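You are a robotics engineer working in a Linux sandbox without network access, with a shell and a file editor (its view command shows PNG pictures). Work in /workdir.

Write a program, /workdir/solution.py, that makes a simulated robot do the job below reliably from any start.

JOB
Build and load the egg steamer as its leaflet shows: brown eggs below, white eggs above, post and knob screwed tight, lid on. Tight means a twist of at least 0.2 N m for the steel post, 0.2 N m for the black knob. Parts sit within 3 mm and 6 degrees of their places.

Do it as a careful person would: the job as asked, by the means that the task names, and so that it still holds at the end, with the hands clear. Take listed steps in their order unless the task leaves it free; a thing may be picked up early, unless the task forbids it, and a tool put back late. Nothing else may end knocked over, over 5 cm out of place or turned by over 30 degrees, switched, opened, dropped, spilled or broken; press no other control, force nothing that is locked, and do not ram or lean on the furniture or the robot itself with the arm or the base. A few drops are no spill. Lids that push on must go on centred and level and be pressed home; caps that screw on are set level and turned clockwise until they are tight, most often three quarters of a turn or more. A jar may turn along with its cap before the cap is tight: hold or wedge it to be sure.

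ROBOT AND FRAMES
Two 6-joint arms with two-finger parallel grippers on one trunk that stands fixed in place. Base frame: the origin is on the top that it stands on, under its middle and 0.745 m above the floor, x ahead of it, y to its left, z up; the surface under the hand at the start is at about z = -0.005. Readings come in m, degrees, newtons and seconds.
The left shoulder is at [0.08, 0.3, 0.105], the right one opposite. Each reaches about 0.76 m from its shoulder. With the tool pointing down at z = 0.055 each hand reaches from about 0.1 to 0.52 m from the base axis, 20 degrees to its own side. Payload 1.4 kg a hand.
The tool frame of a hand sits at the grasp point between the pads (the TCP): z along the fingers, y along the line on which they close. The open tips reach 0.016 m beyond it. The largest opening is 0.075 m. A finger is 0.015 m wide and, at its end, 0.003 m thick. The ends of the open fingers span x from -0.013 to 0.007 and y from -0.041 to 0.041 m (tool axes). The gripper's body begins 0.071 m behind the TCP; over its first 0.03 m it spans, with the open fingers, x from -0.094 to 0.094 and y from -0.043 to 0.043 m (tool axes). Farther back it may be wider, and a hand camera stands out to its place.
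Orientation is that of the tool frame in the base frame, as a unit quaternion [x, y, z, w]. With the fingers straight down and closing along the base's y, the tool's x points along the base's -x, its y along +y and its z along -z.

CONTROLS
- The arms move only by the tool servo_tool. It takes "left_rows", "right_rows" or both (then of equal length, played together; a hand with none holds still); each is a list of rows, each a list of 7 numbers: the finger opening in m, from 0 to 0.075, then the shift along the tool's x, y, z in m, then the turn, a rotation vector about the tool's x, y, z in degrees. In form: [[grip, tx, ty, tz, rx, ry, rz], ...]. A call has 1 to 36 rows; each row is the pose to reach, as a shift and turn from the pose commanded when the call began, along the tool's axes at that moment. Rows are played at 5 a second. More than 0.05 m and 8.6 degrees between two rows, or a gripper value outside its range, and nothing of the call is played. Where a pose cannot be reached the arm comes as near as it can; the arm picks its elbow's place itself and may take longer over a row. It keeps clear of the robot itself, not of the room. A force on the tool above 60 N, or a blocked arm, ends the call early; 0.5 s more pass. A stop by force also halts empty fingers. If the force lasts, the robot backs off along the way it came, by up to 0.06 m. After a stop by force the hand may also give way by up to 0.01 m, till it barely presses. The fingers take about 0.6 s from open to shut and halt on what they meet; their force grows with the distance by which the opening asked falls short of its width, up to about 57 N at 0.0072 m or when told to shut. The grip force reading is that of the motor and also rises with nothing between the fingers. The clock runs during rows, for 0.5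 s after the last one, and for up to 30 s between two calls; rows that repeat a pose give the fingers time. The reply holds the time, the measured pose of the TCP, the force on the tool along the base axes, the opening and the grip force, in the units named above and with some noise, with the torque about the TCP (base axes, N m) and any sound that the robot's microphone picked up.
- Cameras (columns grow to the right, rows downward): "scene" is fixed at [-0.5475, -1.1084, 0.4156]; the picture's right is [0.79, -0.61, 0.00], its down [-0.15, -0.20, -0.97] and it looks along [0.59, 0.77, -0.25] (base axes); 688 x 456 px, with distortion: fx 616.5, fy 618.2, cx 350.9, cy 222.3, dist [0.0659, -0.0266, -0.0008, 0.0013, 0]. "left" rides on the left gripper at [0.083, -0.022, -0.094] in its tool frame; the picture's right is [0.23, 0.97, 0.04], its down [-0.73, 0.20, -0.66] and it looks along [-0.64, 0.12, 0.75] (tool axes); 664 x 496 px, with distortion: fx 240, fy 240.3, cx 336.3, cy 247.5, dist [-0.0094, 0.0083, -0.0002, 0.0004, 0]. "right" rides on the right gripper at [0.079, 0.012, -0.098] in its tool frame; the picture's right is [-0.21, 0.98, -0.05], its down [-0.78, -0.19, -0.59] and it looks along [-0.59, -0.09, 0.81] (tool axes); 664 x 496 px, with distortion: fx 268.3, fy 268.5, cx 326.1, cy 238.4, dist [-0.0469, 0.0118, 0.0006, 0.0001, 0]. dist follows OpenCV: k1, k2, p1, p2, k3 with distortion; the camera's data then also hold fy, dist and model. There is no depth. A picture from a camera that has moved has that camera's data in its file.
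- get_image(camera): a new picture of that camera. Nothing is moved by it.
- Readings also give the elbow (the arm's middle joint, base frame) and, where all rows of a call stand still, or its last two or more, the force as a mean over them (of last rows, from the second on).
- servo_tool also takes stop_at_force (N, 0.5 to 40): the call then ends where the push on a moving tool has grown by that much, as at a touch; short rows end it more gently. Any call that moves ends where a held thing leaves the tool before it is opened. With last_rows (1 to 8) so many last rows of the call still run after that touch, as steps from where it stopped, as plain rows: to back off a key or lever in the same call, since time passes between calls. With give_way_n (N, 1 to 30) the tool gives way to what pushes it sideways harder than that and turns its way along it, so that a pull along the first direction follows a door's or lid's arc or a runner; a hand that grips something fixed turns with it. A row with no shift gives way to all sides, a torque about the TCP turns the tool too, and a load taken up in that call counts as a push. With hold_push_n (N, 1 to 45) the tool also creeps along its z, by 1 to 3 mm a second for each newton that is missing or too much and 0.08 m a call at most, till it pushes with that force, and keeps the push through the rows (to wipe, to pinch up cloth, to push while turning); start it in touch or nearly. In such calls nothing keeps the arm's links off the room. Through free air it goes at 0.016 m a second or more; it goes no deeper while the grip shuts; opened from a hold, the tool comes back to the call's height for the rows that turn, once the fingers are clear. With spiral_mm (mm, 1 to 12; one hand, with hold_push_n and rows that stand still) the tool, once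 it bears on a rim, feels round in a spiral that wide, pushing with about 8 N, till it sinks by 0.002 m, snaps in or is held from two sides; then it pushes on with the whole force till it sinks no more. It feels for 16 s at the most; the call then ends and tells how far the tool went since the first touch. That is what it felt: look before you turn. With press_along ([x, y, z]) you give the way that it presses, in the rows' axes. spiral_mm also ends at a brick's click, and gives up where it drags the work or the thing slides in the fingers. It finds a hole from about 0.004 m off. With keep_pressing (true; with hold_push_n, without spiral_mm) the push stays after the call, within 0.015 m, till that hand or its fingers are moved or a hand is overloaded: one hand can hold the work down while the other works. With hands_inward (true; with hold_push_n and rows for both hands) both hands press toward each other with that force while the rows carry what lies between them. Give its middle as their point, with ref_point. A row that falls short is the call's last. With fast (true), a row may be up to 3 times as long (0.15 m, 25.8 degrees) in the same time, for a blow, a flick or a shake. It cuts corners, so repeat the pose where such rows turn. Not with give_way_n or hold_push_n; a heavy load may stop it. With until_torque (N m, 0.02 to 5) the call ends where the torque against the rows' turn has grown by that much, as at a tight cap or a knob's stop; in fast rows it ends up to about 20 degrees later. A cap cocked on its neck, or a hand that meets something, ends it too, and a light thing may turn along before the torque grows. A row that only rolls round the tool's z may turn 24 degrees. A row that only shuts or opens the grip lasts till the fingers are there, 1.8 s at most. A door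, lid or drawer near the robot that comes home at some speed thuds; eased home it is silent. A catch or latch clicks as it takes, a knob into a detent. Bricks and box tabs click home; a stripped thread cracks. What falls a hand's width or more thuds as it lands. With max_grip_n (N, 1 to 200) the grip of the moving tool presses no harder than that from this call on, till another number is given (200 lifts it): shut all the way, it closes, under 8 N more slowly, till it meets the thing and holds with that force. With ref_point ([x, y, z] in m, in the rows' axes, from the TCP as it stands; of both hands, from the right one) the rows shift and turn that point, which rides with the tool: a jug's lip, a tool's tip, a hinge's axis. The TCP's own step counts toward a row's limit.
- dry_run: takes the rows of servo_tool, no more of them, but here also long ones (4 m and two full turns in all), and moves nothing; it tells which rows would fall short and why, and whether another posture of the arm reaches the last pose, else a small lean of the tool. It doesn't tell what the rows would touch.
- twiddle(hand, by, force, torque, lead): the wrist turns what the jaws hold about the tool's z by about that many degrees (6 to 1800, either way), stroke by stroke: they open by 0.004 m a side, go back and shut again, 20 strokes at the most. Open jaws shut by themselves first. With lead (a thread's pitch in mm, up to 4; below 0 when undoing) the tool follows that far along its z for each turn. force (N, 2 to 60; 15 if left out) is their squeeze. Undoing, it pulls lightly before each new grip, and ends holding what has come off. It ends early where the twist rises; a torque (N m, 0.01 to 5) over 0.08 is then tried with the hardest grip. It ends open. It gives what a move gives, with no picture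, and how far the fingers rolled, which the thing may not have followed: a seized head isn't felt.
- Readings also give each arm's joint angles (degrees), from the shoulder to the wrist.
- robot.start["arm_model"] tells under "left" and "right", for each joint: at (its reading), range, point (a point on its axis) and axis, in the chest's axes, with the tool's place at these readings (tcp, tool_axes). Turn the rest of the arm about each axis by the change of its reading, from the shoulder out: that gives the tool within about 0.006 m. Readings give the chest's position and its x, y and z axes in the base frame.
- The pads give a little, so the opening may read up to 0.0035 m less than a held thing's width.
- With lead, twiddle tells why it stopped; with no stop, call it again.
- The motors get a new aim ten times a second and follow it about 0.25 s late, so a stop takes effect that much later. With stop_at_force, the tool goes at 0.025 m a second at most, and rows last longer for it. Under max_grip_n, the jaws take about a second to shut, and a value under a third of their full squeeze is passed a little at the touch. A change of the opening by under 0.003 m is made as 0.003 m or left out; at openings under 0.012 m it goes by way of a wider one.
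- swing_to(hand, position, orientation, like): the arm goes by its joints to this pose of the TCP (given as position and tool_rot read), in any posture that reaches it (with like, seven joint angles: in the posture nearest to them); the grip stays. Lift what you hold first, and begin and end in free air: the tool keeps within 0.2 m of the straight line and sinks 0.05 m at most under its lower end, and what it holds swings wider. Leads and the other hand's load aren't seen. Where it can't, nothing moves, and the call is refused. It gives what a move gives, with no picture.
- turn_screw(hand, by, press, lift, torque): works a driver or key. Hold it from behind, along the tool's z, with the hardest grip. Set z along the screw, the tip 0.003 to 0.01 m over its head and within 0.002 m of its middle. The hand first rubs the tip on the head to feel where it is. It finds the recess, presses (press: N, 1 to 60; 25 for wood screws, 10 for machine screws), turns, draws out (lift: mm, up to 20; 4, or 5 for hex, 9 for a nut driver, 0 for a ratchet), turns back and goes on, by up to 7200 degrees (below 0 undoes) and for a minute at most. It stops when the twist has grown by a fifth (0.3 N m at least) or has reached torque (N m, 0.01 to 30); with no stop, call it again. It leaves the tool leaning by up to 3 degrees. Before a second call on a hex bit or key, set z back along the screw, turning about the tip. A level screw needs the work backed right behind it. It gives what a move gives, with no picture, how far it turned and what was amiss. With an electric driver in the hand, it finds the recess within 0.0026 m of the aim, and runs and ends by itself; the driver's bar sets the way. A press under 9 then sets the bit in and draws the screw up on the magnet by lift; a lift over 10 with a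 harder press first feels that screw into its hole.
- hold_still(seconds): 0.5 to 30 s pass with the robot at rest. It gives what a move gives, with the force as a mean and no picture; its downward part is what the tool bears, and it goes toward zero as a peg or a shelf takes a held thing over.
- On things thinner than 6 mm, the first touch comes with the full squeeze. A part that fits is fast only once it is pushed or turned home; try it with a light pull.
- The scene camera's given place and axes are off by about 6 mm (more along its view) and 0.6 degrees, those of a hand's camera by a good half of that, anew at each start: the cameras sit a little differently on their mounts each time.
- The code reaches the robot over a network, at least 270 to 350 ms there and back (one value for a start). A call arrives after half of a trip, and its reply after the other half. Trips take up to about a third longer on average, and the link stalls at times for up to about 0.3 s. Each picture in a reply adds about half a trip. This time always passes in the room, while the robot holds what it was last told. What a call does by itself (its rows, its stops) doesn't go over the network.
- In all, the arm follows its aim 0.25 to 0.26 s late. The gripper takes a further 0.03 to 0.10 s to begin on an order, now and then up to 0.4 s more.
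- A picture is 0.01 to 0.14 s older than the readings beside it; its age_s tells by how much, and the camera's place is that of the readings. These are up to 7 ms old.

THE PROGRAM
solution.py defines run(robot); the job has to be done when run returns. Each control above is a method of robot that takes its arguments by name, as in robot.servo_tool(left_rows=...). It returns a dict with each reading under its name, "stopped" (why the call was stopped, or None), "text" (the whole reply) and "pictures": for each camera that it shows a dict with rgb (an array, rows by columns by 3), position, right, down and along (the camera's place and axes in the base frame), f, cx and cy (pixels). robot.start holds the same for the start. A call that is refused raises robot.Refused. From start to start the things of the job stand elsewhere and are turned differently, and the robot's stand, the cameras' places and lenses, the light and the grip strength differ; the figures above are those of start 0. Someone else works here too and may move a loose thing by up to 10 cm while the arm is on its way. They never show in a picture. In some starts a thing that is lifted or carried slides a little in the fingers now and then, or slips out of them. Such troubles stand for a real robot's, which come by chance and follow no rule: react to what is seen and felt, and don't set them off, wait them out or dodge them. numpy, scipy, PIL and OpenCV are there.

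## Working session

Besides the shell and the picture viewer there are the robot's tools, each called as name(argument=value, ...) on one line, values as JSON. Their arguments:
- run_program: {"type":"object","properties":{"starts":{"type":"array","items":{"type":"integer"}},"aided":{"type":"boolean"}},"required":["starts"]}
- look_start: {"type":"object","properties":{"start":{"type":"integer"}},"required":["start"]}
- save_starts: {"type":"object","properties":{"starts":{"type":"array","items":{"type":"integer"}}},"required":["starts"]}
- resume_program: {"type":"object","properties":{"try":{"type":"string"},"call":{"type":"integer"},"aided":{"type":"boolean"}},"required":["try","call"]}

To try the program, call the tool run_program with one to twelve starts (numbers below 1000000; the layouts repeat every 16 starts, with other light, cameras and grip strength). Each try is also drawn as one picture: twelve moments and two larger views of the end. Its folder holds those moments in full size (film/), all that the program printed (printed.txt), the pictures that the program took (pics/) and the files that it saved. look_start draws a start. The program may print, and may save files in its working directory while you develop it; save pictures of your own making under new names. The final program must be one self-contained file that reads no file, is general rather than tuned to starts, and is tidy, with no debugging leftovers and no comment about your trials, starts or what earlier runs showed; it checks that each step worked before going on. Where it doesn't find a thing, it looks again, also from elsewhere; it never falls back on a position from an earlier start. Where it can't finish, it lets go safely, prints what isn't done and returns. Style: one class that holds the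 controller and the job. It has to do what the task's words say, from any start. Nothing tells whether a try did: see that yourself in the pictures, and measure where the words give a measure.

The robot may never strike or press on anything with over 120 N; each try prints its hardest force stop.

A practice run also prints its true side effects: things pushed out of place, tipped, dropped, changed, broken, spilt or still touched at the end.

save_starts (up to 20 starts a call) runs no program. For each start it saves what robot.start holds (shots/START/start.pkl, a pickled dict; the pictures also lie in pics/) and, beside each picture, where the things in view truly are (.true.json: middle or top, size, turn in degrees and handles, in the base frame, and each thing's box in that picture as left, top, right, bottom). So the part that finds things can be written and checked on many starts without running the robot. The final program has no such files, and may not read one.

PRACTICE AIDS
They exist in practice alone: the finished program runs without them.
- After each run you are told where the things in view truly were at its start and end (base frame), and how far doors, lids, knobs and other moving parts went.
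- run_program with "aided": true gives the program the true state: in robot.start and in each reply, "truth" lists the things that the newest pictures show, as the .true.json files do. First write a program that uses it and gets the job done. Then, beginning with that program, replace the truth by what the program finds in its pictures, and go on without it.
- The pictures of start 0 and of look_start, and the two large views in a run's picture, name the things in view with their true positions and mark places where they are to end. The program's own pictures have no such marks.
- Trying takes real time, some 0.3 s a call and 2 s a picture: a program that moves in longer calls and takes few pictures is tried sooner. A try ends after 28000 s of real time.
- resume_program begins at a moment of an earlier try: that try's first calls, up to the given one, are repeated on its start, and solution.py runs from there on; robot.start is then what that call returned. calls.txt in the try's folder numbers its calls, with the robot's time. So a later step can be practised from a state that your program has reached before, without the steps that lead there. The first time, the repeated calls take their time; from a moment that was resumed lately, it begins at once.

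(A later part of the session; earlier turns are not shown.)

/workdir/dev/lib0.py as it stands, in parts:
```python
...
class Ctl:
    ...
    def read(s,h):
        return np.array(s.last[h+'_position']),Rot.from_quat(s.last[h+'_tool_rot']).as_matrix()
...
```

```bash
cd /workdir && cat dev/eg.py dev/s.sh dev/fin.py dev/fin2.py; cat dev/devtail.py
```

```text
import sys,re
L=open(f'/workdir/runs/{sys.argv[1]}/notes.txt').read().splitlines();a,b=int(sys.argv[2]),int(sys.argv[3]);D={}
for l in L:
    p=l.split()
    if p and p[0].isdigit() and a<=int(p[0])<=b and p[1] in('EGGS','ROLL','SHUT','LETGO','approach','glide','STEP'):
        t=re.sub(r"dq \[[^]]*\]|sag \[[^]]*\]|\('rel.*|EGGS|\[\] ",'',' '.join(p[1:]));D.setdefault(int(p[0]),[]).append(t.replace('0.','.').replace(', ',','))
last=None
for c,x in D.items():
    key=x[0].split(']')[0] if len(sys.argv)>4 else x[0]
    if key!=last: print(c,*x)
    last=key
#!/bin/bash
W=${W:-120} /workdir/dev/sum.sh 'PICK.*RELAY|PICK.* ([5-9]|[0-9][0-9])\.[0-9]* lean|PECKS.* ([5-9]|[0-9][0-9])$|RELOC|RECHECK|TROUBLE|TIGHT|LEAN|LOST|STOPPED|ADRIFT|MOVED|ASIDE' "$@"
import pickle,glob,sys,numpy as np
from types import SimpleNamespace
exec(open('off.py').read())
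for run in sys.argv[1:]:
    C=calls(run);out={}
    for c in C[::-1]:
        T=pickle.load(open(f'/workdir/runs/{run}/st/%03d.pkl'%c,'rb'))[3] or []
        for n,k in (('brown egg',3),('white egg',3),('egg rack',2),('glass collar',1),('glass lid',1)):
            o=[o['tilt'] for o in T if o['name']==n]
            if len(o)==k and n not in out: out[n]=(c,o)
        if len(out)==5: break
    print(run,C[-1],out)
exec(open('off.py').read())
import re
for run in sys.argv[1:]:
    print('==',run);last=None
    S={int(l.split()[0]):l.split('STEP')[1][:22] for l in open(f'/workdir/runs/{run}/notes.txt') if ' STEP' in l}
    c0=[c for c in S if 'collar' in S[c]][0]
    for c in calls(run):
        if c<c0-8: continue
        T=pickle.load(open(f'/workdir/runs/{run}/st/%03d.pkl'%c,'rb'))[3] or []
        o=[o['tilt'] for o in T if o['name']=='brown egg']
        r=[(o['yaw']) for o in T if o['name']=='steamer base' or o['name']=='egg rack' and .02<o['centre'][2]<.06]
        if len(o)==3:
            if o!=last: print(' ',pc if last else '',c,S[max(k for k in S if k<c)],o,r)
            last=o;pc=c

# ---- dev only
import pickle,os,time,sys,traceback
np.set_printoptions(precision=2,suppress=True,linewidth=220)
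LOG=open('notes.txt','w');CALLS=[0];TRUTH={};JOB=[None]
def note(*a):
    print(CALLS[0],*['%.2f'%x if isinstance(x,(float,np.floating)) else x for x in a],file=LOG,flush=True)
class Spy:
    def __init__(s,r): s.r=r;s.start=r.start;s.Refused=r.Refused
    def __getattr__(s,n):
        def f(**k):
            CALLS[0]+=1
            r=getattr(s.r,n)(**k);s.last=r
            if r.get('truth'):
                H=[t.name for t in JOB[0].things if t.bearer in list(SIDE)] if JOB[0] else []
                if len(r['truth'])==len(TRUTH.get('t',[])) and n!='get_image':
                    for a,b in zip(TRUTH['t'],r['truth']):
                        d=np.subtract(b['centre'],a['centre'])*1000
                        if a['name']==b['name'] and a['name'] not in H and 3.5<np.hypot(*d[:2])<120: note('MOVED',a['name'],a['centre'],d,b.get('tilt'))
                TRUTH['t']=r['truth']
                if JOB[0] and len(JOB[0].seated('brown egg'))==3:
                    e=[o['tilt'] for o in r['truth'] if o['name']=='brown egg'];w=[o['tilt'] for o in r['truth'] if o['name']=='white egg']
                    b=[(o['centre'][:2],o['foot_top_z']) for o in r['truth'] if o['name']=='steamer base'];k=[o['centre'][:2] for o in r['truth'] if o['name']=='egg rack' and o['centre'][2]>.08]
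                    note('EGGS',e,w,[o['yaw'] for o in r['truth'] if o['name']=='brown egg'],b,k)
            extra={a:b for a,b in r.items() if a not in('text','truth','pictures','time_s') and not a.startswith(('left_','right_','chest','left joints','right joints')) and b}
            if extra: note('EXTRA',n,extra)
            return r
        return f
def true_of(job,t):
    c=[o for o in TRUTH.get('t',[]) if o['name']==t.name]
    if not c: return None
    o=min(c,key=lambda o:np.linalg.norm(np.multiply(o['centre'],1000)-job.middle(t)))
    return [round(x*1000,1) for x in o['centre']],o['tilt'],o['yaw'],[round(x*1000,1) for x in o['foot_top_z']]
def screw_truth(job,t):
    a,b=true_of(job,t),true_of(job,job.base)
    return a and b and ('rel',(a[2]-b[2])%360,'z',a[3][0],'base',b[0][:2],b[2])
def tell(job,*ts):
    for t in ts: note('  est',t.name,job.middle(t),'z0 %.1f tilt %.1f'%(job.where(t)[2,3],tilt(job.where(t))/DEG),'true',true_of(job,t))
def save(job,tag):
    d={k:v for k,v in job.__dict__.items() if k not in('robot','clutter_gaps','reading','latest','first_views')};d['first_views']={h:SimpleNamespace(**{k:x for k,x in v.__dict__.items() if k in('camera','focus','centre','lens','free')}) for h,v in job.first_views.items()};d['calls']=CALLS[0]
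    pickle.dump(d,open(f'job_{tag}.pkl','wb'));note('SAVED',tag)
def load(robot,path):
    job=EggSteamerJob.__new__(EggSteamerJob);job.__dict__=pickle.load(open(path,'rb'));job.robot=robot;job.set_clutter(job.clutter);job.take_reading(robot.start);CALLS[0]=job.calls
    return job
def overlay(job,v,k=2,gamma=.8):
    im=cv2.resize((255*(np.asarray(v.picture['rgb'])/255)**gamma).astype(np.uint8),None,fx=k,fy=k,interpolation=cv2.INTER_CUBIC)
    for t in job.things:
        M=inverse(job.camera(v))@job.where(t);L=job.visible_lines(v,t)(M,job.scale)
        for p in project(v,carry(M,L[:,:3]*job.scale)): cv2.circle(im,tuple((((p+.5)*k-.5)*16).astype(int)),18,(0,255,0),-1,cv2.LINE_AA,4)
    return im if v.camera=='scene' else np.ascontiguousarray(im[::-1,::-1])
_view,_look=EggSteamerJob.view,EggSteamerJob.look
LAST=[None]
def view(s,c):
    LAST[0]=v=_view(s,c);JOB[0]=s;v.call=CALLS[0]
    if c in SIDE:
        d=untwist(inverse(tool_at(c,v.q)@s.mount[c])@v.given)
        if np.abs(d[3:]).max()>.25*DEG: note('CREEP',d[:3],d[3:]/DEG)
    if s.things:
        d={k:x for k,x in s.__dict__.items() if k not in('robot','clutter_gaps','reading','clutter','first_views','latest')}
        os.makedirs('st',exist_ok=True);pickle.dump((d,c,getattr(v,'sway',0),TRUTH.get('t')),open('st/%03d.pkl'%CALLS[0],'wb'))
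    return v
def show_view(s,v):
    os.makedirs('ov',exist_ok=True);cv2.imwrite('ov/%03d.jpg'%v.call,overlay(s,v)[...,::-1]);return 'ov %d'%v.call
def look(s,h,*ts,**k):
    r=_look(s,h,*ts,**k);note('look',h,r);tell(s,*ts)
    os.makedirs('ov',exist_ok=True);cv2.imwrite('ov/%03d.jpg'%CALLS[0],overlay(s,LAST[0])[...,::-1])
    return r
EggSteamerJob.view,EggSteamerJob.look=view,look
def run(robot):
    try: experiment(Spy(robot))
    except Exception:
        note(traceback.format_exc());print(traceback.format_exc().splitlines()[-1])
```

```bash
cd /workdir && grep -n STEP runs/032_start73/notes.txt | cut -c1-60; python3 dev/eg.py 032_start73 330 900 t | cut -c1-200 | head -70
```

```text
1:2 STEP finding the parts 3.00 02:48:11 MB 143 cpu 1.41
67:42 STEP the lower rack 127.20 02:51:47 MB 321 cpu 54.36
139:71 STEP setting the post on its stud 180.20 02:52:54 MB 
215:100 STEP tightening the post 238.60 02:53:59 MB 321 cpu 
327:224 STEP finding the lower rack's holes 484.10 02:59:05 
336:238 STEP a brown egg 542.10 02:59:49 MB 321 cpu 66.66
402:266 STEP a brown egg 600.00 03:00:44 MB 321 cpu 71.73
470:290 STEP a brown egg 650.60 03:01:34 MB 321 cpu 76.22
550:316 STEP standing the brown eggs upright 701.10 03:02:29
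594:329 STEP the collar 750.40 03:03:05 MB 321 cpu 84.87
710:363 STEP the upper rack 819.60 03:04:28 MB 321 cpu 88.11
812:394 STEP setting the knob on the post 885.40 03:05:35 MB
945:427 STEP tightening the knob 952.00 03:06:46 MB 321 cpu 
1374:656 STEP finding the upper rack's holes 1389.60 03:18:5
1397:670 STEP a white egg 1444.50 03:19:34 MB 321 cpu 103.25
1514:702 STEP a white egg 1512.60 03:20:45 MB 321 cpu 111.93
1619:731 STEP a white egg 1566.60 03:21:44 MB 321 cpu 118.25
1735:764 STEP standing the white eggs upright 1628.90 03:22:
1775:779 STEP the lid 1685.10 03:23:25 MB 321 cpu 127.14
330  [2,1,1] [0,0,0] [-21.0,38.0,-59.0] [([.21,.039],[-.002,.062])] []
421  [1,2,0] [0,0,0] [-21.0,38.0,-59.0] [([.21,.039],[-.002,.062])] [[.209,.039]] approach [.93 .71 1.89]   F [-.7,-.7,1.1]
422  [2,2,0] [0,0,0] [-22.0,38.0,-59.0] [([.21,.039],[-.002,.062])] [[.209,.04]] glide [-.21 -.51 5.27]  F [.9,.9,7.2]
497  [2,3,0] [0,0,0] [-22.0,38.0,-6.0] [([.21,.039],[-.002,.062])] [[.21,.04]] ROLL 21.00 .02 [-1.4,.3,3.9] 
510  [2,3,5] [0,0,0] [-19.0,41.0,-57.0] [([.211,.038],[-.002,.062])] [[.211,.037]] SHUT 24.30 49.70
521  [2,3,6] [0,0,0] [-19.0,41.0,-57.0] [([.211,.038],[-.002,.062])] [[.211,.037]] SHUT 24.30 5.30
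590  [2,3,7] [0,0,0] [-19.0,41.0,-57.0] [([.211,.037],[-.002,.062])] [[.212,.038]] SHUT 24.30 49.90
639  [2,4,7] [0,0,0] [-19.0,41.0,-56.0] [([.211,.037],[-.002,.062])] [[.211,.038]] ROLL 42.00 -.02 [-.5,.9,2.8] 
640  [2,3,7] [0,0,0] [-19.0,41.0,-56.0] [([.211,.037],[-.002,.062])] [[.211,.038]] ROLL 63.00 .03 [-2.4,4.7,3.2] 
641  [2,4,7] [0,0,0] [-19.0,41.0,-56.0] [([.211,.037],[-.002,.062])] [[.211,.038]] ROLL 84.00 .04 [-1.0,1.2,3.0] 
642  [2,3,7] [0,0,0] [-19.0,41.0,-56.0] [([.211,.037],[-.002,.062])] [[.211,.038]] ROLL 105.00 .18 [3.6,-4.9,8.0] 
643  [2,4,7] [0,0,0] [-19.0,41.0,-56.0] [([.211,.037],[-.002,.062])] [[.212,.038]] ROLL 11.00 .23 [-1.4,-.1,11.9] 
644  [2,3,7] [0,0,0] [-19.0,41.0,-56.0] [([.211,.037],[-.002,.062])] [[.212,.038]] ROLL 115.00 .28 [2.1,-2.1,16.7] 
647  [2,4,7] [0,0,0] [-2.0,41.0,-56.0] [([.211,.037],[-.002,.062])] [[.212,.038]] LETGO [ 4.02 1.02 -.51]
768  [2,4] [4,2,2] [-2.0,41.0] [([.211,.037],[-.002,.062])] [[.212,.038]]
773  [2,4,7] [4,2,2] [-2.0,41.0,-56.0] [([.211,.037],[-.002,.062])] [[.212,.038]]
775  [2,4] [4,2,2] [-2.0,41.0] [([.211,.037],[-.002,.062])] [[.212,.038]]
796  [2,4,7] [4,2,2] [-2.0,41.0,-56.0] [([.211,.037],[-.002,.062])] [[.212,.038]]
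808  [2,4] [4,2,2] [-2.0,41.0] [([.211,.037],[-.002,.062])] [[.212,.038]]
```

```bash
cd /workdir && grep -n STEP runs/032_start94/notes.txt | cut -c1-60; python3 dev/eg.py 032_start94 330 1200 t | cut -c1-200 | head -50
```

```text
1:2 STEP finding the parts 2.90 02:47:31 MB 143 cpu 1.26
68:42 STEP the lower rack 127.60 02:51:31 MB 326 cpu 56.25
190:102 STEP setting the post on its stud 259.00 02:53:43 MB
345:165 STEP tightening the post 385.00 02:55:54 MB 326 cpu 
462:292 STEP finding the lower rack's holes 625.00 03:00:36 
470:303 STEP a brown egg 666.80 03:01:09 MB 326 cpu 77.94
544:332 STEP a brown egg 727.20 03:02:09 MB 326 cpu 83.50
608:357 STEP a brown egg 774.60 03:02:59 MB 326 cpu 87.67
688:384 STEP standing the brown eggs upright 831.00 03:03:57
832:437 STEP the collar 974.20 03:05:55 MB 326 cpu 100.77
942:465 STEP the upper rack 1026.10 03:06:56 MB 326 cpu 103.
1055:494 STEP setting the knob on the post 1080.90 03:07:53 
1217:542 STEP tightening the knob 1198.80 03:09:48 MB 326 cp
1569:727 STEP finding the upper rack's holes 1543.10 03:19:3
1591:740 STEP a white egg 1588.90 03:20:09 MB 326 cpu 122.87
1684:765 STEP a white egg 1636.40 03:21:00 MB 326 cpu 127.74
1876:820 STEP a white egg 1747.10 03:22:43 MB 326 cpu 139.78
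330 glide [ .45 .48 -.89]  F [-1.5,-.7,-2.0]
332 STEP a brown egg 727.20 03:02:09 MB 326 cpu 83.50
337 approach [-.28 1.09 -.86]   F [-2.0,-.1,.6]
338 glide [ .16 -.33 1.05]  F [-.1,.0,2.2]
339 approach [.45 .61 .34]   F [1.4,.0,2.5]
341 approach [ .33 -.55 .67]   F [-1.0,.7,1.6]
343 glide [ .32 -1.24 -2.36]  F [-.9,.8,-3.0]
347 glide [-.69 -.13 -.65]  F [.9,-.4,-.1]
348 approach [-.39 -.25 -.74]   F [-2.0,.4,-.2]
350 approach [-.46 -.43 -.06]   F [.1,-.2,.9]
351 approach [ .2 -.16 . ]   F [-.6,.3,.0]
352 approach [-.41 -.2 1.73]   F [-1.4,.5,-.1]
355 glide [-1.08 .49 -.11]  F [.2,.1,-1.8]
357 STEP a brown egg 774.60 03:02:59 MB 326 cpu 87.67
362 approach [-.18 1.91 3.21]   F [-.6,1.4,1.3]
363 glide [-1.66 -2.15 -5.8 ]  F [-1.7,-.1,.4]
364 approach [-.78 -.37 -2.37]   F [-5.3,-2.8,-.7]
365 approach [-.26 .06 1.3 ]   F [1.1,1.4,.8]
367 approach [-.23 -.18 -.04]   F [-1.2,-.8,1.2]
369 glide [ .17 -1.02 -2.79]  F [-3.8,-1.5,-3.5]
374 glide [-1.18 .36 -.41]  F [-.1,-1.8,.5]
375 approach [-1.64 1.09 -.85]   F [.2,1.9,-1.6]
376 approach [ .29 -.29 .73]   F [1.2,.1,.5]
378 approach [-.29 -.1 -.01]   F [.6,.3,.5]
379 approach [-1.38 -.08 1.21]   F [.2,1.9,2.0]
382 glide [ .76 -.81 .5 ]  F [.5,-.4,-.9]
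384  [1,2,4] [0,0,0] [145.0,157.0,178.0] [([.259,.197],[-.001,.062])] [] STEP standing the brown eggs upright 831.00 03:03:57 MB 326 cpu 92.08
401 approach [ .18 -1.24 -.04]   F [1.0,.8,1.6]
402 glide [-.43 -.59 1.33]  F [.8,-.1,1.9]
403 approach [-.3 1.06 -.09]   F [.5,.2,2.0]
404 approach [ .43 -1.02 .31]   F [-1.1,1.2,1.0]
405 approach [ .22 -.24 -.17]   F [-1.5,.9,-.3]
407 approach [.41 .69 .3 ]   F [.5,.9,1.2]
409 glide [-1.35 .55 -1.6 ]  F [.2,1.0,-2.8]
413 glide [-.83 .48 -.44]  F [-1.7,1.3,-1.0]
414 approach [-.46 1.28 .13]   F [.1,1.2,.4]
415 approach [ .32 -.61 .36]   F [-.4,.6,1.5]
417 approach [-.73 -.41 -.76]   F [-.3,.3,-.5]
418 approach [-.16 .79 .27]   F [-2.2,1.5,.2]
419 approach [-.04 .19 -.53]   F [-1.7,2.3,-.6]
420 approach [-.1 .01 1.19]   F [.1,.1,3.6]
423 glide [ .17 .32 -1.05]  F [.4,-.6,-2.2]
425  [1,4,1] [0,0,0] [145.0,154.0,-17.0] [([.259,.197],[-.001,.062])] []
535  [2,4,1] [0,0,0] [145.0,154.0,-17.0] [([.259,.197],[-.001,.062])] [[.258,.196]] approach [ 1.33 -1.09 4.78]   F [.4,2.3,3.5]
571  [2,5,1] [0,0,0] [145.0,154.0,-17.0] [([.259,.197],[-.001,.062])] [[.259,.196]] ROLL 105.00 -.04 [.9,-.5,3.9] 
572  [2,4,1] [0,0,0] [145.0,154.0,-169.0] [([.259,.197],[-.001,.062])] [[.259,.196]] ROLL 126.00 .02 [.2,.0,5.8] 
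574  [2,5,1] [0,0,0] [145.0,154.0,-169.0] [([.259,.197],[-.001,.062])] [[.259,.196]] ROLL 168.00 .04 [1.0,-.8,5.3] 
612  [2,6,1] [0,0,0] [145.0,155.0,-17.0] [([.26,.198],[-.001,.062])] [[.26,.197]] ROLL 84.00 -.01 [-1.6,1.2,4.1] 
677  [3,6,2] [0,0,0] [144.0,154.0,-17.0] [([.26,.197],[-.001,.062])] [[.259,.196]] SHUT 24.10 58.10
```

```bash
cd /workdir && awk '$1>=427 && $1<=530' runs/032_start73/notes.txt | grep -v '^[0-9]* *sight\|est ' | sed 's/np.float64//g' | cut -c1-170 | awk '$1>=495 || $2!="EGGS"' | awk '$1<445 || $1>=495' | head -100
```

```text
427 SAVED 12_c427_t952.0
427 STEP tightening the knob 952.00 03:06:46 MB 321 cpu 96.15
427 STROKE left 120.00 8.00
427 path 0 1225.17 True True
428 path 0 1161.88 True True
430 look left [None, True, None, True]
431 approach [ 0.66  0.5  -0.28] dq [ 0.09 -0.28  0.37 -0.36 -0.13 -0.  ] sag [-0.02 -0.15  0.21 -0.13 -0.34 -0.13] F [1.0, -0.1, 1.0]
436 IDLE 0.05
438 approach [0.1  0.82 0.34] dq [ 0.08 -0.19  0.13 -0.02 -0.03  0.09] sag [-0.1   0.08 -0.11  0.17 -0.23 -0.13] F [0.2, -0.7, 1.3]
439 SHUT 24.30 49.50
440 ROLL 21.00 0.01 [-2.2, 2.8, 0.7] ('rel', 194.0, 'z', 132.0, 'base', [210.0, 39.0], -12.0)
441 ROLL 42.00 0.03 [-1.6, 1.4, 3.8] ('rel', 173.0, 'z', 132.0, 'base', [210.0, 39.0], -12.0)
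442 ROLL 63.00 0.02 [-1.0, 2.1, 3.0] ('rel', 152.0, 'z', 132.0, 'base', [210.0, 39.0], -12.0)
443 ROLL 84.00 0.05 [-1.7, 1.1, 4.1] ('rel', 132.0, 'z', 132.0, 'base', [210.0, 39.0], -12.0)
444 ROLL 105.00 0.02 [1.0, -3.9, 7.5] ('rel', 110.0, 'z', 132.0, 'base', [210.0, 39.0], -12.0)
495 EGGS [2, 2, 0] [0, 0, 0] [-22.0, 38.0, -60.0] [([0.21, 0.039], [-0.002, 0.062])] [[0.21, 0.04]]
495 approach [0.2  0.11 0.33] dq [ 0.09  0.04 -0.1   0.1   0.08 -0.  ] sag [-0.07 -0.25  0.23 -0.16 -0.18 -0.16] F [0.7, 1.4, 0.5]
496 EGGS [2, 2, 0] [0, 0, 0] [-22.0, 38.0, -60.0] [([0.21, 0.039], [-0.002, 0.062])] [[0.21, 0.04]]
496 SHUT 24.30 49.90
497 EGGS [2, 3, 0] [0, 0, 0] [-22.0, 38.0, -60.0] [([0.21, 0.039], [-0.002, 0.062])] [[0.21, 0.04]]
497 ROLL 21.00 0.02 [-1.4, 0.3, 3.9] ('rel', 315.0, 'z', 130.0, 'base', [210.0, 39.0], -13.0)
498 EGGS [2, 3, 0] [0, 0, 0] [-22.0, 38.0, -60.0] [([0.21, 0.039], [-0.002, 0.062])] [[0.21, 0.04]]
498 ROLL 42.00 0.01 [-0.6, 0.5, 4.9] ('rel', 294.0, 'z', 130.0, 'base', [210.0, 39.0], -13.0)
499 EGGS [2, 3, 0] [0, 0, 0] [-22.0, 38.0, -60.0] [([0.21, 0.039], [-0.002, 0.062])] [[0.21, 0.04]]
499 ROLL 63.00 -0.00 [-1.4, 2.6, 5.1] ('rel', 273.0, 'z', 130.0, 'base', [210.0, 39.0], -13.0)
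500 EGGS [2, 3, 0] [0, 0, 0] [-22.0, 38.0, -60.0] [([0.21, 0.039], [-0.002, 0.062])] [[0.21, 0.04]]
500 ROLL 84.00 0.03 [-1.6, 2.4, 4.1] ('rel', 253.0, 'z', 130.0, 'base', [210.0, 39.0], -13.0)
501 EGGS [2, 3, 0] [0, 0, 0] [-22.0, 38.0, -60.0] [([0.21, 0.039], [-0.002, 0.062])] [[0.21, 0.04]]
501 ROLL 105.00 0.03 [1.6, -2.2, 5.9] ('rel', 232.0, 'z', 130.0, 'base', [210.0, 39.0], -13.0)
502 EGGS [2, 3, 0] [0, 0, 0] [-22.0, 38.0, -60.0] [([0.21, 0.039], [-0.002, 0.062])] [[0.21, 0.04]]
502 ROLL 120.00 0.04 [4.0, -2.0, 5.7] ('rel', 217.0, 'z', 130.0, 'base', [210.0, 39.0], -13.0)
503 EGGS [2, 3, 0] [0, 0, 0] [-22.0, 38.0, -60.0] [([0.21, 0.039], [-0.002, 0.062])] [[0.21, 0.04]]
504 EGGS [2, 3, 0] [0, 0, 0] [-22.0, 38.0, -60.0] [([0.21, 0.039], [-0.002, 0.062])] [[0.21, 0.04]]
504 LETGO [ 2.34  1.62 -0.71]
505 EGGS [2, 3, 0] [0, 0, 0] [-22.0, 38.0, -60.0] [([0.21, 0.039], [-0.002, 0.062])] [[0.21, 0.04]]
506 EGGS [2, 3, 0] [0, 0, 0] [-22.0, 38.0, -60.0] [([0.21, 0.039], [-0.002, 0.062])] [[0.21, 0.04]]
506 approach [-1.34  1.92 -0.2 ] dq [-0.09 -0.12  0.19  0.36 -0.12 -0.08] sag [-0.15 -0.28  0.32 -0.24 -0.24 -0.16] F [1.7, -0.6, 2.4]
507 EGGS [2, 3, 0] [0, 0, 0] [-22.0, 38.0, -60.0] [([0.21, 0.039], [-0.002, 0.062])] [[0.21, 0.04]]
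507 approach [-0.28  1.02  0.16] dq [-0.02 -0.17  0.15  0.05 -0.13  0.09] sag [-0.07 -0.18  0.15 -0.54 -0.14 -0.09] F [0.7, -0.2, 0.9]
508 EGGS [2, 3, 0] [0, 0, 0] [-22.0, 38.0, -60.0] [([0.21, 0.039], [-0.002, 0.062])] [[0.21, 0.04]]
508 approach [ 0.68 -2.78 -0.11] dq [-0.06 -0.14  0.18 -0.82  0.18 -0.15] sag [-0.06 -0.03  0.02 -0.58 -0.03 -0.17] F [0.7, 0.2, 0.5]
509 EGGS [2, 3, 0] [0, 0, 0] [-22.0, 38.0, -60.0] [([0.21, 0.039], [-0.002, 0.062])] [[0.21, 0.04]]
509 approach [ 0.52  0.41 -1.13] dq [ 0.06  0.07  0.18 -0.12 -0.13 -0.03] sag [-0.01  0.09 -0.13  0.11 -0.19 -0.04] F [-0.6, 2.1, -0.7]
510 EGGS [2, 3, 5] [0, 0, 0] [-19.0, 41.0, -57.0] [([0.211, 0.038], [-0.002, 0.062])] [[0.211, 0.037]]
510 SHUT 24.30 49.70
511 EGGS [2, 3, 5] [0, 0, 0] [-19.0, 41.0, -57.0] [([0.211, 0.038], [-0.002, 0.062])] [[0.211, 0.037]]
511 ROLL 21.00 0.03 [-2.4, 3.5, 1.1] ('rel', 191.0, 'z', 130.0, 'base', [211.0, 38.0], -10.0)
512 EGGS [2, 3, 5] [0, 0, 0] [-19.0, 41.0, -57.0] [([0.211, 0.038], [-0.002, 0.062])] [[0.211, 0.037]]
512 ROLL 42.00 0.02 [-1.5, 3.6, 1.6] ('rel', 170.0, 'z', 130.0, 'base', [211.0, 38.0], -10.0)
513 EGGS [2, 3, 5] [0, 0, 0] [-19.0, 41.0, -57.0] [([0.211, 0.038], [-0.002, 0.062])] [[0.211, 0.037]]
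513 ROLL 63.00 -0.00 [-0.7, 4.0, 2.8] ('rel', 149.0, 'z', 130.0, 'base', [211.0, 38.0], -10.0)
514 EGGS [2, 3, 5] [0, 0, 0] [-19.0, 41.0, -57.0] [([0.211, 0.038], [-0.002, 0.062])] [[0.211, 0.037]]
514 ROLL 84.00 0.01 [1.9, 0.8, 3.7] ('rel', 128.0, 'z', 130.0, 'base', [211.0, 38.0], -10.0)
515 EGGS [2, 3, 5] [0, 0, 0] [-19.0, 41.0, -57.0] [([0.211, 0.038], [-0.002, 0.062])] [[0.211, 0.037]]
515 ROLL 105.00 0.02 [1.8, -5.1, 7.1] ('rel', 107.0, 'z', 130.0, 'base', [211.0, 38.0], -10.0)
516 EGGS [2, 3, 5] [0, 0, 0] [-19.0, 41.0, -57.0] [([0.211, 0.038], [-0.002, 0.062])] [[0.211, 0.037]]
516 ROLL 120.00 0.01 [3.0, -3.1, 6.0] ('rel', 92.0, 'z', 130.0, 'base', [211.0, 38.0], -10.0)
517 EGGS [2, 3, 5] [0, 0, 0] [-19.0, 41.0, -57.0] [([0.211, 0.038], [-0.002, 0.062])] [[0.211, 0.037]]
518 EGGS [2, 3, 5] [0, 0, 0] [-19.0, 41.0, -57.0] [([0.211, 0.038], [-0.002, 0.062])] [[0.211, 0.037]]
518 LETGO [ 2.93 -0.75 -1.62]
519 EGGS [2, 3, 5] [0, 0, 0] [-19.0, 41.0, -57.0] [([0.211, 0.038], [-0.002, 0.062])] [[0.211, 0.037]]
520 EGGS [2, 3, 5] [0, 0, 0] [-19.0, 41.0, -57.0] [([0.211, 0.038], [-0.002, 0.062])] [[0.211, 0.037]]
520 approach [-0.27 -0.29  0.94] dq [-0.07  0.15 -0.38  0.35 -0.02 -0.16] sag [-0.05  0.02 -0.28  0.22 -0.08 -0.01] F [0.9, 0.0, 2.2]
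521 EGGS [2, 3, 6] [0, 0, 0] [-19.0, 41.0, -57.0] [([0.211, 0.038], [-0.002, 0.062])] [[0.211, 0.037]]
521 SHUT 24.30 50.30
522 EGGS [2, 3, 6] [0, 0, 0] [-19.0, 41.0, -57.0] [([0.211, 0.038], [-0.002, 0.062])] [[0.211, 0.037]]
522 ROLL 21.00 0.02 [-1.2, 2.5, 7.7] ('rel', 70.0, 'z', 129.0, 'base', [211.0, 38.0], -10.0)
523 EGGS [2, 3, 6] [0, 0, 0] [-19.0, 41.0, -57.0] [([0.211, 0.038], [-0.002, 0.062])] [[0.211, 0.037]]
523 ROLL 42.00 0.03 [0.2, 0.5, 5.4] ('rel', 49.0, 'z', 129.0, 'base', [211.0, 38.0], -10.0)
524 EGGS [2, 3, 6] [0, 0, 0] [-19.0, 41.0, -57.0] [([0.211, 0.038], [-0.002, 0.062])] [[0.211, 0.037]]
524 ROLL 63.00 0.03 [-1.8, 5.9, 3.0] ('rel', 28.0, 'z', 129.0, 'base', [211.0, 38.0], -10.0)
525 EGGS [2, 3, 6] [0, 0, 0] [-19.0, 41.0, -57.0] [([0.211, 0.038], [-0.002, 0.062])] [[0.211, 0.037]]
525 ROLL 84.00 -0.00 [0.6, 1.1, 7.3] ('rel', 7.0, 'z', 129.0, 'base', [211.0, 38.0], -10.0)
526 EGGS [2, 3, 6] [0, 0, 0] [-19.0, 41.0, -57.0] [([0.211, 0.038], [-0.002, 0.062])] [[0.211, 0.037]]
526 ROLL 105.00 -0.03 [4.5, -5.5, 9.0] ('rel', 346.0, 'z', 129.0, 'base', [211.0, 38.0], -10.0)
527 EGGS [2, 3, 6] [0, 0, 0] [-19.0, 41.0, -57.0] [([0.211, 0.038], [-0.002, 0.062])] [[0.211, 0.037]]
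527 ROLL 120.00 0.02 [2.1, -1.0, 5.2] ('rel', 331.0, 'z', 129.0, 'base', [211.0, 38.0], -10.0)
528 EGGS [2, 3, 6] [0, 0, 0] [-19.0, 41.0, -57.0] [([0.211, 0.038], [-0.002, 0.062])] [[0.211, 0.037]]
529 EGGS [2, 3, 6] [0, 0, 0] [-19.0, 41.0, -57.0] [([0.211, 0.038], [-0.002, 0.062])] [[0.211, 0.037]]
529 LETGO [3.94 1.16 0.27]
530 EGGS [2, 3, 6] [0, 0, 0] [-19.0, 41.0, -57.0] [([0.211, 0.038], [-0.002, 0.062])] [[0.211, 0.037]]
```

```bash
cd /workdir && cat > dev/eg2.py <<'E'
import sys,re,ast
for run in sys.argv[1:]:
    L=open(f'/workdir/runs/{run}/notes.txt').read().splitlines();E={};K={};step={}
    s=''
    for l in L:
        p=l.split()
        if not p or not p[0].isdigit(): continue
        c=int(p[0])
        if p[1]=='STEP': s=' '.join(p[2:5])
        if p[1]=='EGGS':
            m=re.findall(r'\[[^][]*\]',l);e=ast.literal_eval(m[0])
            if len(e)==3: E[c]=e;step[c]=s
        elif p[1] in('ROLL','SHUT','LETGO','approach','glide','gripped'): K[c]=p[1]
    print('==',run);last=None;top=None;out=[]
    for c,e in E.items():
        if 'brown' in step[c]: lo=list(e);hi=list(e);last=e;continue
        if last is None: lo=list(e);hi=list(e);last=e
        if any(x<a or x>b for x,a,b in zip(e,lo,hi)):
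            out.append(f'{c} {step[c][:9]} {K.get(c)} {last}->{e}'.replace(', ',','))
            lo=[min(a,x) for a,x in zip(lo,e)];hi=[max(a,x) for a,x in zip(hi,e)]
        last=e
    print('\n'.join(out))
E
python3 dev/eg2.py 031_start66 032_start72 032_start73 032_start84 032_start92 032_start94
```

```text
== 031_start66
475 setting t approach [1,1,2]->[1,1,1]
584 tightenin ROLL [1,1,2]->[1,0,2]
== 032_start72
609 tightenin ROLL [2,2,1]->[2,2,0]
636 tightenin SHUT [2,2,0]->[2,3,0]
649 tightenin SHUT [2,3,0]->[2,4,0]
736 tightenin ROLL [2,3,0]->[3,3,0]
== 032_start73
421 setting t approach [2,1,1]->[1,2,0]
497 tightenin ROLL [2,2,0]->[2,3,0]
510 tightenin SHUT [2,3,0]->[2,3,5]
521 tightenin SHUT [2,3,5]->[2,3,6]
590 tightenin SHUT [2,3,6]->[2,3,7]
639 tightenin ROLL [2,3,7]->[2,4,7]
== 032_start84
539 tightenin ROLL [1,3,1]->[2,3,1]
606 tightenin ROLL [2,3,1]->[2,4,1]
720 tightenin ROLL [2,4,1]->[3,4,1]
== 032_start92
641 tightenin ROLL [2,1,0]->[3,1,0]
649 tightenin ROLL [3,1,0]->[3,1,1]
761 tightenin SHUT [3,1,1]->[3,0,1]
934 tightenin ROLL [3,0,1]->[4,0,1]
== 032_start94
535 setting t approach [1,4,1]->[2,4,1]
571 tightenin ROLL [2,4,1]->[2,5,1]
612 tightenin ROLL [2,5,1]->[2,6,1]
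677 tightenin SHUT [2,6,1]->[3,6,2]
```

```bash
cd /workdir && awk '$1>=765 && $1<=782' runs/032_start94/notes.txt | grep -v 'EGGS' | sed 's/np.float64//g;s/dq \[[^]]*\]//;s/sag \[[^]]*\]//' | cut -c1-230 | head -60; grep -h gripped runs/03[2]_*/notes.txt runs/029*/notes.txt | awk '$4>38{print $5}' | sort -n | tr '\n' ' '
```

```text
765 SAVED 15_c765_t1636.4
765 STEP a white egg 1636.40 03:21:00 MB 326 cpu 127.74
765 PICK white egg left 0.22 lean 16.00 
765 path 0 641.72 True True
767  sight white egg 0.30 0.83 1.00 10.71
767  sight white egg 2.50 0.83 1.00 6.27
767  sight white egg 8 0.83 1.00 2.41
767  sight white egg 0.30 0.90 1.00 2.69
767 look left [True, True]
767   est white egg [488.59 338.73  29.29] z0 29.3 tilt 0.9 true ([490.0, 339.0, 29.0], 0, 15.0, [-1.0, 58.0])
767   est white egg [556.15 284.86  28.67] z0 28.7 tilt 0.2 true ([558.0, 284.0, 29.0], 0, 9.0, [-1.0, 58.0])
767 PICK white egg left 0.23 lean 24.00 
767 path 0 127.56 True True
769  sight white egg 0.30 0.83 1.00 0.33
769  sight white egg 2.50 0.83 1.00 0.18
769  sight white egg 8 0.83 1.00 0.16
769  sight white egg 0.30 0.85 1.00 1.08
769  sight white egg 2.50 0.85 1.00 0.41
769  sight white egg 8 0.85 1.00 0.46
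769 look left [True, True]
769   est white egg [488.59 338.84  28.82] z0 28.8 tilt 1.2 true ([490.0, 339.0, 29.0], 0, 15.0, [-1.0, 58.0])
769   est white egg [556.05 284.81  28.93] z0 28.9 tilt 0.4 true ([558.0, 284.0, 29.0], 0, 9.0, [-1.0, 58.0])
769 path 0 172.62 True True
771  sight white egg 0.30 0.87 1.00 3.20
771  sight white egg 2.50 0.87 1.00 0.64
771  sight white egg 8 0.85 1.00 0.21
771  sight white egg 0.30 0.82 0.83 0.80
771  sight white egg 2.50 0.80 0.83 0.22
771  sight white egg 8 0.61 0.77 3.37
771 look left [True, True]
771   est white egg [488.21 338.74  29.07] z0 29.1 tilt 1.3 true ([490.0, 339.0, 29.0], 0, 15.0, [-1.0, 58.0])
771   est white egg [555.86 284.58  28.84] z0 28.8 tilt 0.3 true ([558.0, 284.0, 29.0], 0, 9.0, [-1.0, 58.0])
771 rethink white egg [ 0.76 -0.53  0.54  0.52 -0.27 -0.57 -0.44 -0.43  0.32 -0.43 -0.49  0.59 -0.44 -0.44  0.6   0.53 -0.47 -0.63 -0.47 -0.27  0.29 -0.49 -0.53  0.53 -0.47]
772 approach [-0.21  0.3   2.47]   F [2.3, 1.1, 2.0]
773 glide [-0.18 -0.51  1.05]  F [0.6, -0.3, 1.4]
774 approach [0.38 0.11 0.16]   F [-3.3, -0.5, 0.9]
775  sight white egg 0.30 0.90 1.00 0.92
775 look left [True]
775   est white egg [488.24 338.81  28.71] z0 28.7 tilt 0.4 true ([490.0, 339.0, 29.0], 0, 15.0, [-1.0, 58.0])
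776 approach [-0.45 -1.62  1.23]   F [-3.5, 0.0, 1.1]
777 gripped 45.50 45.58 6.50
778 glide [-2.09 -2.01 -5.18]  F [-2.5, 0.4, -3.8]
779  sight white egg 0.30 0.89 0.73 0.45
779 look left [True]
779   est white egg [485.57 335.07  76.  ] z0 76.0 tilt 0.3 true ([488.0, 336.0, 75.0], 1, 15.0, [45.0, 106.0])
779 path 0 852.12 True True
780 EXTRA servo_tool {'stopped': 'stopped in row 8 (left hand): the held thing left the tool; the commanded pose is now the measured one', 'heard': 'crash', 'stopped in row 8 (left hand)': 'the held thing left the tool; the comman
780 STOPPED [-5.23  8.15 92.91 52.93 13.89 29.47] [-59.81 -32.    98.81  85.59   0.5    0.49]
782 TROUBLE the left hand was stopped: stopped in row 8 (left hand): the held thing left the tool; the commanded pose is now the measured one 
6.10 6.30 6.50 6.80 6.80 7.00 7.00 7.20 7.20 7.70 7.80 7.80 8.10 8.10 8.60 8.80 8.80 9.10 9.20 9.30 9.30 9.60 9.70 9.80 9.80 10.20 10.20 10.50 10.50 10.70 10.70 10.80 10.90 10.90 11.00 11.10 11.30 11.40 11.50 11.50 11.50 11.50 11.50 11.70 11.70 11.70 11.70 11.80 11.80 11.90 11.90 11.90 11.90 12.30 12.40 12.50 12.60 12.80 12.90 12.90 13.00 13.00 13.10 13.20 13.20 13.30 13.30 13.40 13.50 13.50 13.60 13.60 13.60 13.60 13.70 13.70 13.70 13.90 13.90 13.90 14.00 14.00 14.00 14.20 14.40 14.50 
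```

```bash
cd /workdir && for f in $(grep -l "left the tool" runs/*/printed.txt runs/*/notes.txt 2>/dev/null | xargs -n1 dirname | sort -u); do echo "== $f"; if [ -f $f/notes.txt ]; then grep -E "PICK|EXTRA.*left the tool" $f/notes.txt | grep -B1 "left the tool" | grep -v '^--' | sed "s/the held thing left the tool; the commanded pose is now the measured one//g" | cut -c1-130; else grep "left the tool" $f/printed.txt | cut -c1-100; fi; done; sed -n 770,784p runs/032_start94/calls.txt | cut -c1-150
```

```text
== runs/026_start50
322 PICK glass collar right 0.33 lean 32.00 
335 EXTRA servo_tool {'stopped': 'stopped in row 9 (right hand): ', 'stopped in row 9 (right hand)': ''}
== runs/026_start56
42 PICK egg rack right 0.04 lean 8.00 
55 EXTRA servo_tool {'stopped': 'stopped in row 4 (right hand): ', 'stopped in row 4 (right hand)': ''}
1076 PICK glass lid right 0.38 lean 32.00 
1087 EXTRA servo_tool {'stopped': 'stopped in row 4 (right hand): ', 'stopped in row 4 (right hand)': ''}
== runs/028_start47
1242 PICK glass lid left 0.48 lean 40.00 
1319 EXTRA servo_tool {'stopped': 'stopped in row 21 (left hand): ', 'stopped in row 21 (left hand)': ''}
== runs/030_start78
Trouble: the right hand was stopped: stopped in row 1 (right hand): the held thing left the tool; th
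== runs/032_start94
42 PICK egg rack left 0.05 lean 8.00 
55 EXTRA servo_tool {'stopped': 'stopped in row 1 (left hand): ', 'stopped in row 1 (left hand)': ''}
767 PICK white egg left 0.23 lean 24.00 
780 EXTRA servo_tool {'stopped': 'stopped in row 8 (left hand): ', 'heard': 'crash', 'stopped in row 8 (left hand)': ''}
770 1647.8 s servo_tool
771 1648.1 s get_image
772 1652.2 s servo_tool
773 1654.0 s servo_tool
774 1655.8 s servo_tool
775 1656.2 s get_image
776 1658.3 s servo_tool
777 1660.8 s servo_tool
778 1663.0 s servo_tool
779 1663.3 s get_image
780 1667.6 s servo_tool
781 1668.6 s swing_to
782 1670.2 s servo_tool
783 1671.5 s servo_tool
784 1673.1 s servo_tool
```

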